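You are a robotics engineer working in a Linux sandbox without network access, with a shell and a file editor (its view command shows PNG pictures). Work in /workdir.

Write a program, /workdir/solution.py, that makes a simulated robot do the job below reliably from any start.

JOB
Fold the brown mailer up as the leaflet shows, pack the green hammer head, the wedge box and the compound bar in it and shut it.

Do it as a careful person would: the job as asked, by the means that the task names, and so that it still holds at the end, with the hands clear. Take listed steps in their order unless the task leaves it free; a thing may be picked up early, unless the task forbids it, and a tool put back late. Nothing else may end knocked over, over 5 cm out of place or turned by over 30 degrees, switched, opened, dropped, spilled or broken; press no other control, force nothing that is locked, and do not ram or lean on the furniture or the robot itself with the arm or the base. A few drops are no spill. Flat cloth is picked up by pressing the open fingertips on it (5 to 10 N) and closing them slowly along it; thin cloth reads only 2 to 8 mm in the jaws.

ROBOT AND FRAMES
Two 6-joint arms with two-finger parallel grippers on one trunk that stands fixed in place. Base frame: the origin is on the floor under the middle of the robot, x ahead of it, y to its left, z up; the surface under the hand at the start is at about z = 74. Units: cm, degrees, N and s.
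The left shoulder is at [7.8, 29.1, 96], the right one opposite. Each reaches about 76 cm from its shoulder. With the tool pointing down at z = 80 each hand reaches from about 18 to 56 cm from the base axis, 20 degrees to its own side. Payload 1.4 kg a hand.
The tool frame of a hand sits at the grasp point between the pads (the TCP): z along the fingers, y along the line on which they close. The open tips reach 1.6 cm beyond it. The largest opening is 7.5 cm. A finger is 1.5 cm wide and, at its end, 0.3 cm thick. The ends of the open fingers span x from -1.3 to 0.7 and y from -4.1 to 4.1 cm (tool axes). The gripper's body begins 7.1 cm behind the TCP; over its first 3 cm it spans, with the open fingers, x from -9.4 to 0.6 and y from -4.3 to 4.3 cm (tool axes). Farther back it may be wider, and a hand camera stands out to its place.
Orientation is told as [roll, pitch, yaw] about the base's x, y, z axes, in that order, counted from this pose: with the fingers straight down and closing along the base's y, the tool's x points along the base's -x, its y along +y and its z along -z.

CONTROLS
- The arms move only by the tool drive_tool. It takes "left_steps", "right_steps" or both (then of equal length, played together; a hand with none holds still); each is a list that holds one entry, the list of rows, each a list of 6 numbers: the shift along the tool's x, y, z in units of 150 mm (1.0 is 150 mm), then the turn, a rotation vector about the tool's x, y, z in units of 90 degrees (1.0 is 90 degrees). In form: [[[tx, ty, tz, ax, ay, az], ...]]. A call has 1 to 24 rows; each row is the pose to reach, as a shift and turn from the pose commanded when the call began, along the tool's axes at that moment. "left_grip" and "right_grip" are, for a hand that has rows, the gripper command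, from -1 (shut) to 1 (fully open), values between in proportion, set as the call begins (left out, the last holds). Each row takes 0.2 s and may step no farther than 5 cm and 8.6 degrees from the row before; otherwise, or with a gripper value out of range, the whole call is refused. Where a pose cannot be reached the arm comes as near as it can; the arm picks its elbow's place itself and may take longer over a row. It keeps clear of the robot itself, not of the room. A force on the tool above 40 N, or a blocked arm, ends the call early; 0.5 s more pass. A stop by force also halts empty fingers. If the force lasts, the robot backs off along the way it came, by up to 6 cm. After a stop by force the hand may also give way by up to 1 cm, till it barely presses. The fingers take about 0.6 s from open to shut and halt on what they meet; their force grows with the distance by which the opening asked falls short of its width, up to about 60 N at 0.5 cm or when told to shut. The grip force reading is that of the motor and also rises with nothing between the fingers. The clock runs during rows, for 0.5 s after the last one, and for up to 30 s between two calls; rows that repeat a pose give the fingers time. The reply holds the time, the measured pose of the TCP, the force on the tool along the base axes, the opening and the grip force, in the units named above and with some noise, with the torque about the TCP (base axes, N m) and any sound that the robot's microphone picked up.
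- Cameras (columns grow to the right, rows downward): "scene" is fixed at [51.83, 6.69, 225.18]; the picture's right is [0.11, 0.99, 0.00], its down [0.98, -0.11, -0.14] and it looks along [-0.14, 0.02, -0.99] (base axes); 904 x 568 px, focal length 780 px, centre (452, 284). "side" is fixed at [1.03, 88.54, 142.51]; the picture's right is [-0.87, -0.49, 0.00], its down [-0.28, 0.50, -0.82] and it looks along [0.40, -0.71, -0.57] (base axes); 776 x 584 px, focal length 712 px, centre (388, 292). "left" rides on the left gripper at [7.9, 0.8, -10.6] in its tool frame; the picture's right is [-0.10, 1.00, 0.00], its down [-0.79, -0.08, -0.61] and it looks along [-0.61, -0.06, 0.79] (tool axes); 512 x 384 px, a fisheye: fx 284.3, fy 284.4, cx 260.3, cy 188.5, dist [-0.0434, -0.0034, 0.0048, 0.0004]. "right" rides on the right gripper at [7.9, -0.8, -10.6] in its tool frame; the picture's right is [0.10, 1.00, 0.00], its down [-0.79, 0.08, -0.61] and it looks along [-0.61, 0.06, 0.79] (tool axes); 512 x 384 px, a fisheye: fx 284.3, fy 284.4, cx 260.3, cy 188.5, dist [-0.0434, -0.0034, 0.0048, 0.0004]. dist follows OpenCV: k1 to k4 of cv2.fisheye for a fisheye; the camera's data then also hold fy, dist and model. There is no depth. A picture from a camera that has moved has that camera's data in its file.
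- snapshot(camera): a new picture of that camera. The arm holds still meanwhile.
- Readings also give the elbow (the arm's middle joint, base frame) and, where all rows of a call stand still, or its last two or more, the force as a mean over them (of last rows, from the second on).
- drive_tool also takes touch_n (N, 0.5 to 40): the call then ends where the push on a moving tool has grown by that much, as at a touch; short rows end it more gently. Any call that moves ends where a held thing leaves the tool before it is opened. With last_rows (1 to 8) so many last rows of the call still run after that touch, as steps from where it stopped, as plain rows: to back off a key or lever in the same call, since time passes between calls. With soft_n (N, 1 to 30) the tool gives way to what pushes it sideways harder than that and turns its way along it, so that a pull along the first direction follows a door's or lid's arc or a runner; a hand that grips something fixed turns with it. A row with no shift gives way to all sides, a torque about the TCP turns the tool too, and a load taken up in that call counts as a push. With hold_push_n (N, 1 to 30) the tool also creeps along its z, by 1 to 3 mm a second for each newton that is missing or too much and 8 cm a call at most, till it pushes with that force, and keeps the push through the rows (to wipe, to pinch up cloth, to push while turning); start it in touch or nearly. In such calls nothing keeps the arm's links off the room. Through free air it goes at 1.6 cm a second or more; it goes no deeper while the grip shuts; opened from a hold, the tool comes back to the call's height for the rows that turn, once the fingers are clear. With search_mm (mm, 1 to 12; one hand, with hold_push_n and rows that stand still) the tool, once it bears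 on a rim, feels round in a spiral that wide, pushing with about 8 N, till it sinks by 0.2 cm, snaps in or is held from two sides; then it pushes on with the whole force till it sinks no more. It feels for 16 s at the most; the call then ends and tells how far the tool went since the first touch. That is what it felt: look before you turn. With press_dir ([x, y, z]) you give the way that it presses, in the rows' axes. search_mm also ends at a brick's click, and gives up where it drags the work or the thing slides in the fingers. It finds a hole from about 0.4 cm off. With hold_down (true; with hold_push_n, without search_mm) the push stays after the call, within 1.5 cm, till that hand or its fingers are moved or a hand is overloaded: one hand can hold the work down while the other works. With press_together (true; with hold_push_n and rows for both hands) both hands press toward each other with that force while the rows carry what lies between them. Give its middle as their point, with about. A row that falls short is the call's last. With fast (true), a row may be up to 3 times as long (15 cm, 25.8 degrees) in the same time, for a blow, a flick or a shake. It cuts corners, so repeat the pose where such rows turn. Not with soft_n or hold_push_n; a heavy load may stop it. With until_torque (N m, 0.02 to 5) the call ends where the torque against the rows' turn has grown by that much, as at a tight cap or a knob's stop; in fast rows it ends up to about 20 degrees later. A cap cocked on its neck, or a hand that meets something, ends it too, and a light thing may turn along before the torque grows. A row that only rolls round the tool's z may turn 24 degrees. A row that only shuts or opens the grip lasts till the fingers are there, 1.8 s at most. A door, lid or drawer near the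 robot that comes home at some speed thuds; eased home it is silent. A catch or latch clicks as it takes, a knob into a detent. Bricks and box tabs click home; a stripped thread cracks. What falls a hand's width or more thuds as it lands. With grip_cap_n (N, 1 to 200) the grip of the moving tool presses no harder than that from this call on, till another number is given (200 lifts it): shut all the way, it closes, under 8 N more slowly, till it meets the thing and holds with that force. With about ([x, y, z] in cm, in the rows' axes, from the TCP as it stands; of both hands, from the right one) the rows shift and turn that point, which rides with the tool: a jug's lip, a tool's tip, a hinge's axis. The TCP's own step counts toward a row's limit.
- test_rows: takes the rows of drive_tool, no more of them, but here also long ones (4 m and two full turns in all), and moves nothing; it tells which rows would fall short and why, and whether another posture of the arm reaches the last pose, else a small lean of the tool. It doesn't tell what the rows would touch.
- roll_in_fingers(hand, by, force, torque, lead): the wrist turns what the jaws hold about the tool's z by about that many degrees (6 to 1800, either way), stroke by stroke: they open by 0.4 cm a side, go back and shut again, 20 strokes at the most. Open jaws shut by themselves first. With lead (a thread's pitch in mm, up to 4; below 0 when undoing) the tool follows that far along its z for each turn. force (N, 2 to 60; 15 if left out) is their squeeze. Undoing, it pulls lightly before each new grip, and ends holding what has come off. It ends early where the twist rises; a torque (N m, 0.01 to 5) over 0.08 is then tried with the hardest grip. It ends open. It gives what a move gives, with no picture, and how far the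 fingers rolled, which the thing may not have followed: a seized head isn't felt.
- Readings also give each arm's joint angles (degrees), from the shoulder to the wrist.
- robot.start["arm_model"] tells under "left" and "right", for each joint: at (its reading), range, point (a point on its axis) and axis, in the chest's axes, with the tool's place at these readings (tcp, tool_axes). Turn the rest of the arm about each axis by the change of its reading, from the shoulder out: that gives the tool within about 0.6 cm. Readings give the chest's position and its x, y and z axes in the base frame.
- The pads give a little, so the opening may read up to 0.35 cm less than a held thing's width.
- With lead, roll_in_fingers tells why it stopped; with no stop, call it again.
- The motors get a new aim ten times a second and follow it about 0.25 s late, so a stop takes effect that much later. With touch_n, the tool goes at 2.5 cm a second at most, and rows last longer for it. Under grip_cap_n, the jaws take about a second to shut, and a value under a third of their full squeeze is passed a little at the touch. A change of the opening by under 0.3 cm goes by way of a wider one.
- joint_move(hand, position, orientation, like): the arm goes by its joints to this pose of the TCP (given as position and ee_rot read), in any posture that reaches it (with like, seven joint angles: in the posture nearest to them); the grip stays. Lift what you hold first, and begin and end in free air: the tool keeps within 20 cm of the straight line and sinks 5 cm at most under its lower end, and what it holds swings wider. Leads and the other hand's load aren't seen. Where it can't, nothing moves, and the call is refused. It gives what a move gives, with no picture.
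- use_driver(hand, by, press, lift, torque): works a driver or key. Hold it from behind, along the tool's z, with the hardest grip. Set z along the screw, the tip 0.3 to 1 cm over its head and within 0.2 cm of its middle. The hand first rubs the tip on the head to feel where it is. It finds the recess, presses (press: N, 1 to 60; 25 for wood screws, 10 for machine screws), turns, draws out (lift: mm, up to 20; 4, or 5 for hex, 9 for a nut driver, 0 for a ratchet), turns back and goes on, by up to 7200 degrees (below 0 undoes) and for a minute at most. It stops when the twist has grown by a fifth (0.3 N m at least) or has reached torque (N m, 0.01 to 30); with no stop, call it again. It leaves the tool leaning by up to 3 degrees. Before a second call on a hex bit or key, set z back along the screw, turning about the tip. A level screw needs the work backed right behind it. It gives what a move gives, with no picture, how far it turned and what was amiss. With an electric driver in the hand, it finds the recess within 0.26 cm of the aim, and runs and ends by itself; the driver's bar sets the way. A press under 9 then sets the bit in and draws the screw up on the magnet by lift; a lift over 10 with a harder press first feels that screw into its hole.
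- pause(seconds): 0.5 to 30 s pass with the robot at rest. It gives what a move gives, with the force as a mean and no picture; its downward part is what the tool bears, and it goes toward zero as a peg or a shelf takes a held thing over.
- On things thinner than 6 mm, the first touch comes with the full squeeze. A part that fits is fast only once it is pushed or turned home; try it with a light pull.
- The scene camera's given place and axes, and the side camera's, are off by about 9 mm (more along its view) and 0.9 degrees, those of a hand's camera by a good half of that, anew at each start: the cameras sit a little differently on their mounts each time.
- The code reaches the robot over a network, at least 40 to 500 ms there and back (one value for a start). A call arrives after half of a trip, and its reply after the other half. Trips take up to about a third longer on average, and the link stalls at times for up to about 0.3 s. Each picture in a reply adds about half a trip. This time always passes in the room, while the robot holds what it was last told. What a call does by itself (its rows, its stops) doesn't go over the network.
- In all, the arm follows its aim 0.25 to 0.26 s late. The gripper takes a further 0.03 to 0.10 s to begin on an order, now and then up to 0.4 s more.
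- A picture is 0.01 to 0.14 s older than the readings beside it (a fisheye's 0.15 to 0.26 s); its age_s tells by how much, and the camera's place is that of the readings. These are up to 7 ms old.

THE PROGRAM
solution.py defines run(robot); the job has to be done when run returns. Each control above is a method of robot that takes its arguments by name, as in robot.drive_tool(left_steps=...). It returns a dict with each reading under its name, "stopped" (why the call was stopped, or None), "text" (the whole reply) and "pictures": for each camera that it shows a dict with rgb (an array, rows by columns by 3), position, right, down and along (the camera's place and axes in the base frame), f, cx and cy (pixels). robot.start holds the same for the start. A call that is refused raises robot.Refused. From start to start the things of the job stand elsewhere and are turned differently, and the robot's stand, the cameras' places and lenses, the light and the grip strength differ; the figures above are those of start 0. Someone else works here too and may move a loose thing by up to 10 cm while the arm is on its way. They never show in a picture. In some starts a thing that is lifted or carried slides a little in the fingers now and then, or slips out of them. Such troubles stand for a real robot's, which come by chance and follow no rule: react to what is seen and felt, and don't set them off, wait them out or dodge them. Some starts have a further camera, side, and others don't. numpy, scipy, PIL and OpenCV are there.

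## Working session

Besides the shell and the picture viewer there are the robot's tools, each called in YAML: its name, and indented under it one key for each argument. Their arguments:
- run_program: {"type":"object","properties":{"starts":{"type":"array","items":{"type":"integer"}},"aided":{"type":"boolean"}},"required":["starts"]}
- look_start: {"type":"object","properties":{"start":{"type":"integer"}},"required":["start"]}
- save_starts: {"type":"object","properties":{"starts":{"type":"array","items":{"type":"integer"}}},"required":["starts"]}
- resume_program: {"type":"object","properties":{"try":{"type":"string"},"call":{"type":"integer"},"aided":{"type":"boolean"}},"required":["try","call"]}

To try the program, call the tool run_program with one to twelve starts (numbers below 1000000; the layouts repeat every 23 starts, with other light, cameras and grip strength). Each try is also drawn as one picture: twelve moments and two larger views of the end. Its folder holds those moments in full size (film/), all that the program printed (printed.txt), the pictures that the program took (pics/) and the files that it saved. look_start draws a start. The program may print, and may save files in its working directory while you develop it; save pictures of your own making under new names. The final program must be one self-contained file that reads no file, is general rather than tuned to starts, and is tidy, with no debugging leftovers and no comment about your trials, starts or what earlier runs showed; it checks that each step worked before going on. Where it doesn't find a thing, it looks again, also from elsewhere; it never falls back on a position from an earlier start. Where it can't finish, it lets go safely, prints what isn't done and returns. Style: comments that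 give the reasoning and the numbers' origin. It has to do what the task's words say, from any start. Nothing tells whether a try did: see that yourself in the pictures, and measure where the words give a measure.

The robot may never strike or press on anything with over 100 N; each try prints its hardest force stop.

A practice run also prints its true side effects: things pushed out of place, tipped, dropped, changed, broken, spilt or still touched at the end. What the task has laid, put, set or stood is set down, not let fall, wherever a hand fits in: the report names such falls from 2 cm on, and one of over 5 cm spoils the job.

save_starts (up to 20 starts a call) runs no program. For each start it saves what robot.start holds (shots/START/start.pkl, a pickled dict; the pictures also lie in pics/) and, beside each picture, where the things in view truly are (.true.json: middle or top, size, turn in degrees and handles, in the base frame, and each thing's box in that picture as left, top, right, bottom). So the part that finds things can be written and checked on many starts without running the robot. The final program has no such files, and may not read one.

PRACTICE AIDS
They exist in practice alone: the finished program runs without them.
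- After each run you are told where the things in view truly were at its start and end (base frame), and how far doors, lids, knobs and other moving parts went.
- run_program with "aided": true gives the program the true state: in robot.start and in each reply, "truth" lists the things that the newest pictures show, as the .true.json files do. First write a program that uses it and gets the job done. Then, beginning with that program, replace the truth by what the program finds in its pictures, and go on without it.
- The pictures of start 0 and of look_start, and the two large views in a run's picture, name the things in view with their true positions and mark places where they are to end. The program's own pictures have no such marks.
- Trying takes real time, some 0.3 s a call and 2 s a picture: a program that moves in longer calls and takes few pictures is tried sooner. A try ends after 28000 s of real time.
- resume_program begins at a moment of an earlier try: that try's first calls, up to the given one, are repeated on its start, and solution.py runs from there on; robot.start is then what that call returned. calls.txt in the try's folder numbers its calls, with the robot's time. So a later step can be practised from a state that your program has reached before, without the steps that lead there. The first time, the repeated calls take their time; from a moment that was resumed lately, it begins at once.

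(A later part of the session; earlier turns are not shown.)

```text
truly, at the end (base frame, cm): brown mailer right wall top middle [37.5, -10.3, 80.9], turned to 82.1 degrees (shut 90.0, open 0.0); brown mailer left wall top middle [36.9, 9.7, 80.9], turned to 81.6 degrees (shut 90.0, open 0.0); brown mailer right front ear middle [33.9, -10.4, 77.5], turned to 89.5 degrees (shut 90.0, open 0.0); brown mailer right outer wall middle [37.5, -10.6, 77.5], turned to 89.6 degrees (shut 90.0, open 0.0); brown mailer right inner wall middle [37.5, -9.9, 77.6], turned to 97.2 degrees (shut 90.0, open 0.0); brown mailer right lid wing middle [37.5, -9.4, 78.1], turned to 91.0 degrees (shut 90.0, open 0.0); brown mailer left outer wall middle [36.9, 10.1, 77.5], turned to 89.6 degrees (shut 90.0, open 0.0); brown mailer left front ear middle [33.3, 9.6, 77.5], turned to 89.5 degrees (shut 90.0, open 0.0); brown mailer left inner wall middle [36.9, 9.4, 77.6], turned to 97.7 degrees (shut 90.0, open 0.0); brown mailer lid middle [37.2, -0.3, 80.6], turned to 91.1 degrees (shut 90.0, open 0.0); brown mailer front wall middle [30.8, -0.5, 77.5], turned to 86.5 degrees (shut 90.0, open 0.0); brown mailer tuck flap middle [31.3, -0.5, 77.4], turned to 88.5 degrees (shut 90.0, open 0.0); brown mailer back wall middle [43.3, -0.1, 77.5], turned to 91.1 degrees (shut 90.0, open 0.0); leaflet middle [68.3, 48.4, 87.3], turned -88.0 degrees
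truly, parts that move: brown mailer left back ear turns from 90 (shut) to 0 (open) degrees: 0 at the start, -9.4 to 141.5 on the way, 89.6 at the end; brown mailer back wall turns from 90 (shut) to 0 (open) degrees: -0 at the start, -0.1 to 141.2 on the way, 91.1 at the end; brown mailer left outer wall turns from 90 (shut) to 0 (open) degrees: 0 at the start, -0.1 to 90.4 on the way, 89.6 at the end; brown mailer left lid wing turns from 90 (shut) to 0 (open) degrees: 0 at the start, 0 to 172 on the way, 90.2 at the end; brown mailer left wall top turns from 90 (shut) to 0 (open) degrees: 0 at the start, -0.1 to 96.3 on the way, 81.6 at the end; brown mailer lid turns from 90 (shut) to 0 (open) degrees: -0 at the start, -2.6 to 91.1 on the way, 91.1 at the end; brown mailer left inner wall turns from 90 (shut) to 0 (open) degrees: 0 at the start, 0 to 104.7 on the way, 97.7 at the end; brown mailer left front ear turns from 90 (shut) to 0 (open) degrees: -0 at the start, -4 to 152.9 on the way, 89.5 at the end
The mailer is folded, packed and shut.

start 821: the program ran to its end; ended at 910 s after 642 calls; force stops 0; side effects: none; picture: runs/120_start821/film.png
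truly, at the start (base frame, cm): brown mailer middle [36.6, -7.8, 74.1], turned -101.0 degrees; green hammer head middle [31.5, 29.5, 75.1], turned 26.0 degrees; brown mailer inside top [37.0, -7.9, 74.3], turned -101.0 degrees; wedge box middle [47.1, -33.7, 74.9], turned 126.0 degrees; compound bar middle [34.7, -41.2, 74.9], turned -51.0 degrees; brown mailer left front ear middle [29.8, 6.5, 74.1], turned to -0.0 degrees (shut 90.0, open 0.0); brown mailer front wall middle [27.3, -6.0, 74.1], turned to 0.0 degrees (shut 90.0, open 0.0); brown mailer left outer wall middle [39.2, 5.6, 74.1], turned to 0.0 degrees (shut 90.0, open 0.0); brown mailer left wall top middle [39.9, 9.2, 74.1], turned to 0.0 degrees (shut 90.0, open 0.0); brown mailer left inner wall middle [40.6, 12.8, 74.1], turned to 0.0 degrees (shut 90.0, open 0.0); brown mailer right inner wall middle [32.7, -28.5, 74.1], turned to 0.0 degrees (shut 90.0, open 0.0); brown mailer right wall top middle [33.4, -24.9, 74.1], turned to 0.0 degrees (shut 90.0, open 0.0); brown mailer right outer wall middle [34.0, -21.3, 74.1], turned to 0.0 degrees (shut 90.0, open 0.0); brown mailer right front ear middle [25.0, -18.6, 74.1], turned to -0.0 degrees (shut 90.0, open 0.0); brown mailer left back ear middle [48.2, 2.9, 74.1], turned to 0.0 degrees (shut 90.0, open 0.0); brown mailer right back ear middle [43.4, -22.1, 74.1], turned to 0.0 degrees (shut 90.0, open 0.0)
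truly, at the end (base frame, cm): brown mailer left wall top middle [39.5, 10.4, 80.9], turned to 81.4 degrees (shut 90.0, open 0.0); brown mailer right wall top middle [39.4, -9.6, 80.9], turned to 82.3 degrees (shut 90.0, open 0.0); brown mailer left front ear middle [35.9, 10.4, 77.5], turned to 89.5 degrees (shut 90.0, open 0.0); brown mailer left outer wall middle [39.5, 10.8, 77.5], turned to 89.6 degrees (shut 90.0, open 0.0); brown mailer left inner wall middle [39.5, 10.1, 77.7], turned to 98.0 degrees (shut 90.0, open 0.0); brown mailer right front ear middle [35.8, -9.6, 77.5], turned to 89.5 degrees (shut 90.0, open 0.0); brown mailer right outer wall middle [39.4, -9.9, 77.5], turned to 89.6 degrees (shut 90.0, open 0.0); brown mailer right inner wall middle [39.4, -9.2, 77.6], turned to 97.1 degrees (shut 90.0, open 0.0); brown mailer lid middle [39.5, 0.4, 80.6], turned to 91.1 degrees (shut 90.0, open 0.0); brown mailer front wall middle [33.1, 0.4, 77.5], turned to 86.5 degrees (shut 90.0, open 0.0); brown mailer tuck flap middle [33.6, 0.4, 77.4], turned to 88.5 degrees (shut 90.0, open 0.0); brown mailer back wall middle [45.6, 0.4, 77.5], turned to 91.1 degrees (shut 90.0, open 0.0); leaflet middle [70.5, 32.2, 87.3], turned -102.0 degrees
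truly, parts that move: brown mailer left front ear turns from 90 (shut) to 0 (open) degrees: -0 at the start, -3.7 to 151.2 on the way, 89.5 at the end; brown mailer front wall turns from 90 (shut) to 0 (open) degrees: 0 at the start, 0 to 139.2 on the way, 86.5 at the end; brown mailer left outer wall turns from 90 (shut) to 0 (open) degrees: 0 at the start, -0.1 to 90.4 on the way, 89.6 at the end; brown mailer left wall top turns from 90 (shut) to 0 (open) degrees: 0 at the start, -0.2 to 95.6 on the way, 81.4 at the end; brown mailer left inner wall turns from 90 (shut) to 0 (open) degrees: 0 at the start, 0 to 101.3 on the way, 98 at the end; brown mailer right inner wall turns from 90 (shut) to 0 (open) degrees: 0 at the start, 0 to 99.7 on the way, 97.1 at the end; brown mailer right wall top turns from 90 (shut) to 0 (open) degrees: 0 at the start, -0.1 to 100 on the way, 82.3 at the end; brown mailer right outer wall turns from 90 (shut) to 0 (open) degrees: 0 at the start, 0 to 90.4 on the way, 89.6 at the end
The mailer is folded, packed and shut.

start 822: the program ran to its end; ended at 714 s after 665 calls; force stops 0; side effects: none; picture: runs/120_start822/film.png
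truly, at the start (base frame, cm): brown mailer middle [34.5, -1.3, 74.1], turned -21.0 degrees; green hammer head middle [47.1, 42.5, 75.1], turned 180.0 degrees; brown mailer inside top [34.7, -0.9, 74.3], turned -21.0 degrees; wedge box middle [35.2, -25.3, 74.9], turned 129.0 degrees; compound bar middle [26.0, -23.5, 74.9], turned 5.0 degrees; brown mailer left back ear middle [25.9, 12.0, 74.1], turned to 0.0 degrees (shut 90.0, open 0.0); brown mailer back wall middle [37.9, 7.6, 74.1], turned to -0.0 degrees (shut 90.0, open 0.0); brown mailer left lid wing middle [30.3, 20.5, 74.1], turned to 0.0 degrees (shut 90.0, open 0.0); brown mailer front wall middle [31.1, -10.2, 74.1], turned to 0.0 degrees (shut 90.0, open 0.0); brown mailer left front ear middle [19.3, -5.5, 74.1], turned to -0.0 degrees (shut 90.0, open 0.0); brown mailer lid middle [41.2, 16.3, 74.1], turned to -0.0 degrees (shut 90.0, open 0.0); brown mailer left outer wall middle [21.7, 3.6, 74.1], turned to -0.0 degrees (shut 90.0, open 0.0); brown mailer left wall top middle [18.3, 4.9, 74.1], turned to -0.0 degrees (shut 90.0, open 0.0); brown mailer left inner wall middle [14.9, 6.2, 74.1], turned to -0.0 degrees (shut 90.0, open 0.0); brown mailer tuck flap middle [44.4, 24.7, 74.1], turned to -0.0 degrees (shut 90.0, open 0.0); brown mailer right front ear middle [43.1, -14.6, 74.1], turned to -0.0 degrees (shut 90.0, open 0.0)
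truly, at the end (base frame, cm): brown mailer right wall top middle [38.4, -10.4, 80.9], turned to 82.3 degrees (shut 90.0, open 0.0); brown mailer left wall top middle [38.4, 9.7, 80.9], turned to 81.9 degrees (shut 90.0, open 0.0); brown mailer right front ear middle [34.8, -10.4, 77.5], turned to 89.5 degrees (shut 90.0, open 0.0); brown mailer right outer wall middle [38.4, -10.7, 77.5], turned to 89.6 degrees (shut 90.0, open 0.0); brown mailer left front ear middle [34.8, 9.7, 77.5], turned to 89.5 degrees (shut 90.0, open 0.0); brown mailer left outer wall middle [38.4, 10.0, 77.5], turned to 89.6 degrees (shut 90.0, open 0.0); brown mailer right inner wall middle [38.4, -10.0, 77.6], turned to 97.0 degrees (shut 90.0, open 0.0); brown mailer left inner wall middle [38.4, 9.3, 77.6], turned to 97.4 degrees (shut 90.0, open 0.0); brown mailer lid middle [38.4, -0.3, 80.6], turned to 91.1 degrees (shut 90.0, open 0.0); brown mailer front wall middle [32.0, -0.4, 77.5], turned to 86.6 degrees (shut 90.0, open 0.0); brown mailer tuck flap middle [32.5, -0.4, 77.4], turned to 88.5 degrees (shut 90.0, open 0.0); brown mailer back wall middle [44.5, -0.3, 77.5], turned to 91.1 degrees (shut 90.0, open 0.0); leaflet middle [69.0, 41.1, 87.3], turned -74.0 degrees
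truly, parts that move: brown mailer left back ear turns from 90 (shut) to 0 (open) degrees: 0 at the start, -12 to 143.5 on the way, 89.6 at the end; brown mailer back wall turns from 90 (shut) to 0 (open) degrees: -0 at the start, -0.1 to 142.7 on the way, 91.1 at the end; brown mailer left lid wing turns from 90 (shut) to 0 (open) degrees: 0 at the start, 0 to 172 on the way, 89.8 at the end; brown mailer front wall turns from 90 (shut) to 0 (open) degrees: 0 at the start, 0 to 139.5 on the way, 86.6 at the end; brown mailer left front ear turns from 90 (shut) to 0 (open) degrees: -0 at the start, -3.8 to 150.7 on the way, 89.5 at the end; brown mailer lid turns from 90 (shut) to 0 (open) degrees: -0 at the start, -1.8 to 91.1 on the way, 91.1 at the end; brown mailer left outer wall turns from 90 (shut) to 0 (open) degrees: -0 at the start, -0.1 to 90.4 on the way, 89.6 at the end; brown mailer left wall top turns from 90 (shut) to 0 (open) degrees: -0 at the start, -0.2 to 97.7 on the way, 81.9 at the end
The mailer is folded, packed and shut.
```

```bash
cd /workdir && python3 /tmp/chk2.py 120 && cmp solution.py final4.py && cmp solution.py runs/120_start822/solution.py && echo same && grep -n -i "open(\|np.load\|pickle\|truth\|\.note(\|imwrite\|\.save(" solution.py; grep -n "^import\|^from" solution.py; cat runs/118_start*/printed.txt runs/120_start*/printed.txt | sed 's/stopped in row [0-9]* //' | cut -c1-130 | sort | uniq -c
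```

```text
same
12:import re
13:from collections import namedtuple
14:from contextlib import suppress
15:from functools import cached_property
16:from itertools import product
18:import cv2
19:import numpy as np
20:from numpy.linalg import norm
21:from scipy import ndimage
22:from scipy.spatial.distance import cdist
23:from scipy.spatial.transform import Rotation
     23 The mailer is folded, packed and shut.
      1 Trouble with the step 'clear the compound bar away': (right hand): the held thing left the tool; the commanded pose is now the mea
      2 Trouble with the step 'clear the compound bar away': the fingers closed to 0.0 cm on the compound bar.
      1 Trouble with the step 'clear the green hammer head away': the fingers closed to 0.02 cm on the green hammer head.
      1 Trouble with the step 'clear the wedge box away': (right hand): the held thing left the tool; the commanded pose is now the measur
      1 Trouble with the step 'clear the wedge box away': the fingers closed to 0.0 cm on the wedge box.
      1 Trouble with the step 'fold the back': the lid slipped off the fingers.
      1 Trouble with the step 'lock the first side': (right hand): the force on the tool passed its limit at 44 N (the readings are from a
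      1 Trouble with the step 'lock the first side': (right hand): the force on the tool passed its limit at 46 N (the readings are from a
      1 Trouble with the step 'lock the second side': the side is not where the fingers feel for it.
      1 Trouble with the step 'pack the compound bar': (right hand): the held thing left the tool; the commanded pose is now the measured 
      1 Trouble with the step 'pack the compound bar': the fingers closed to 0.01 cm on the compound bar.
      2 Trouble with the step 'pack the wedge box': (right hand): the held thing left the tool; the commanded pose is now the measured one
```

View /workdir/v/chk.png

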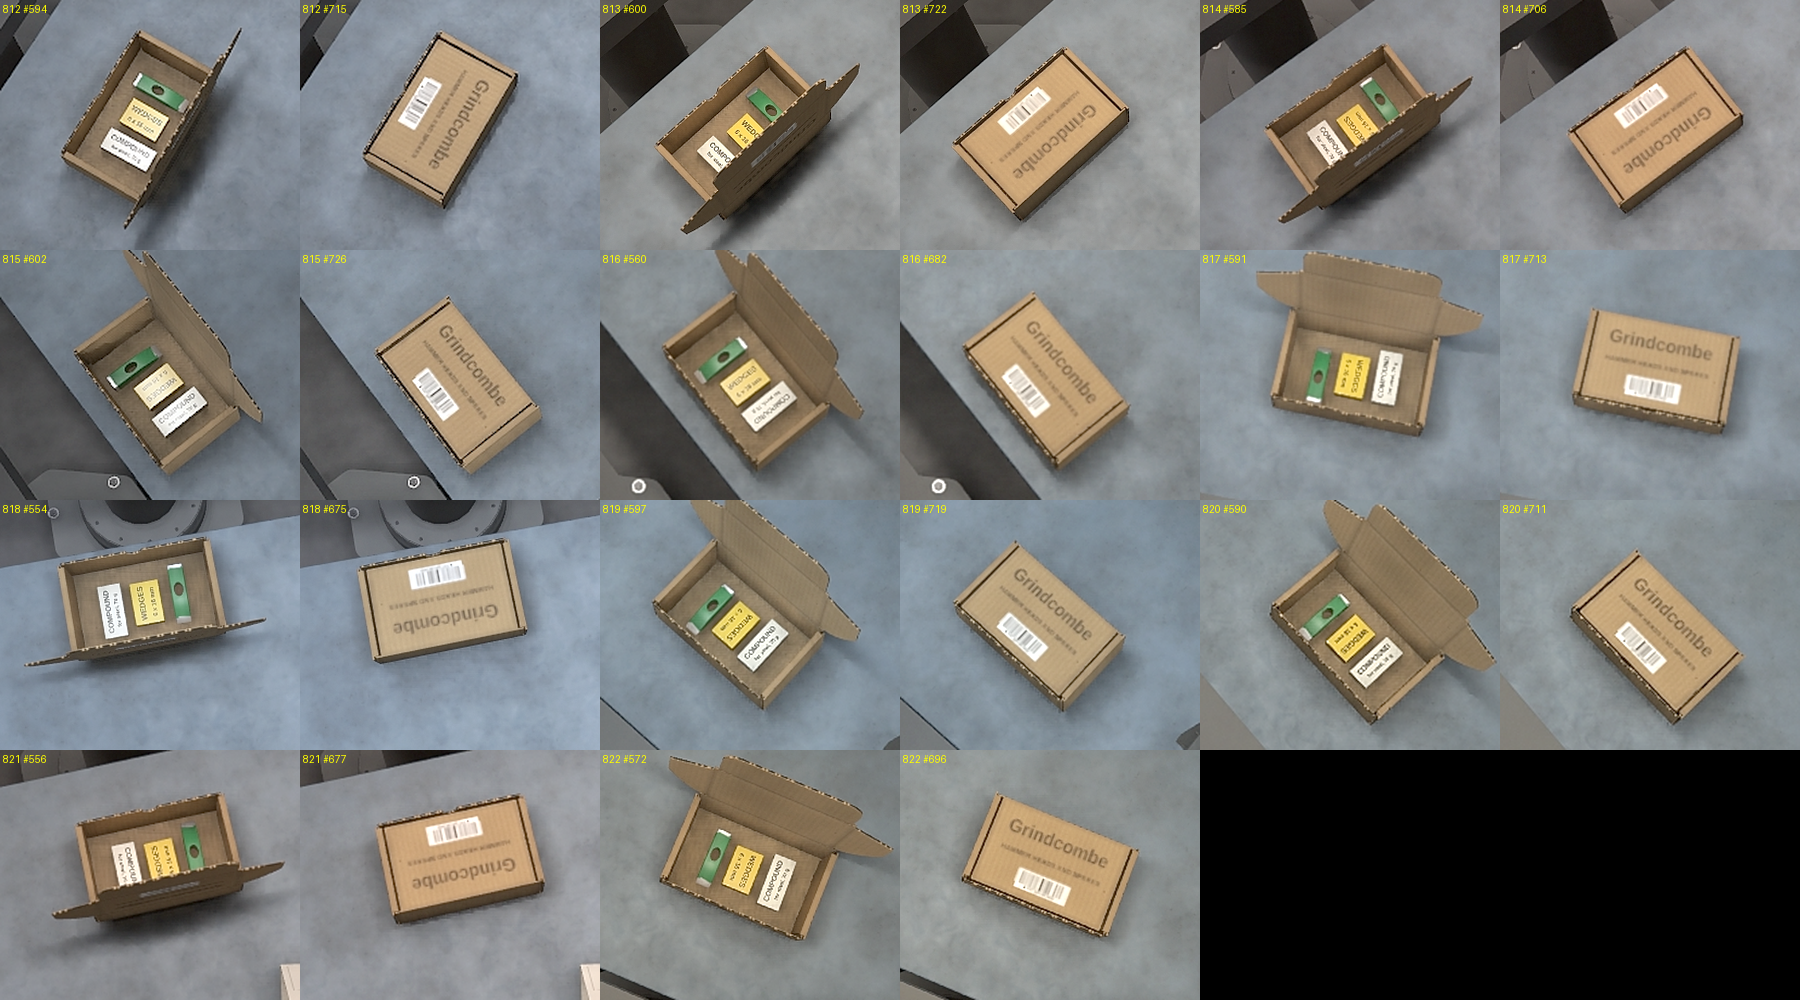

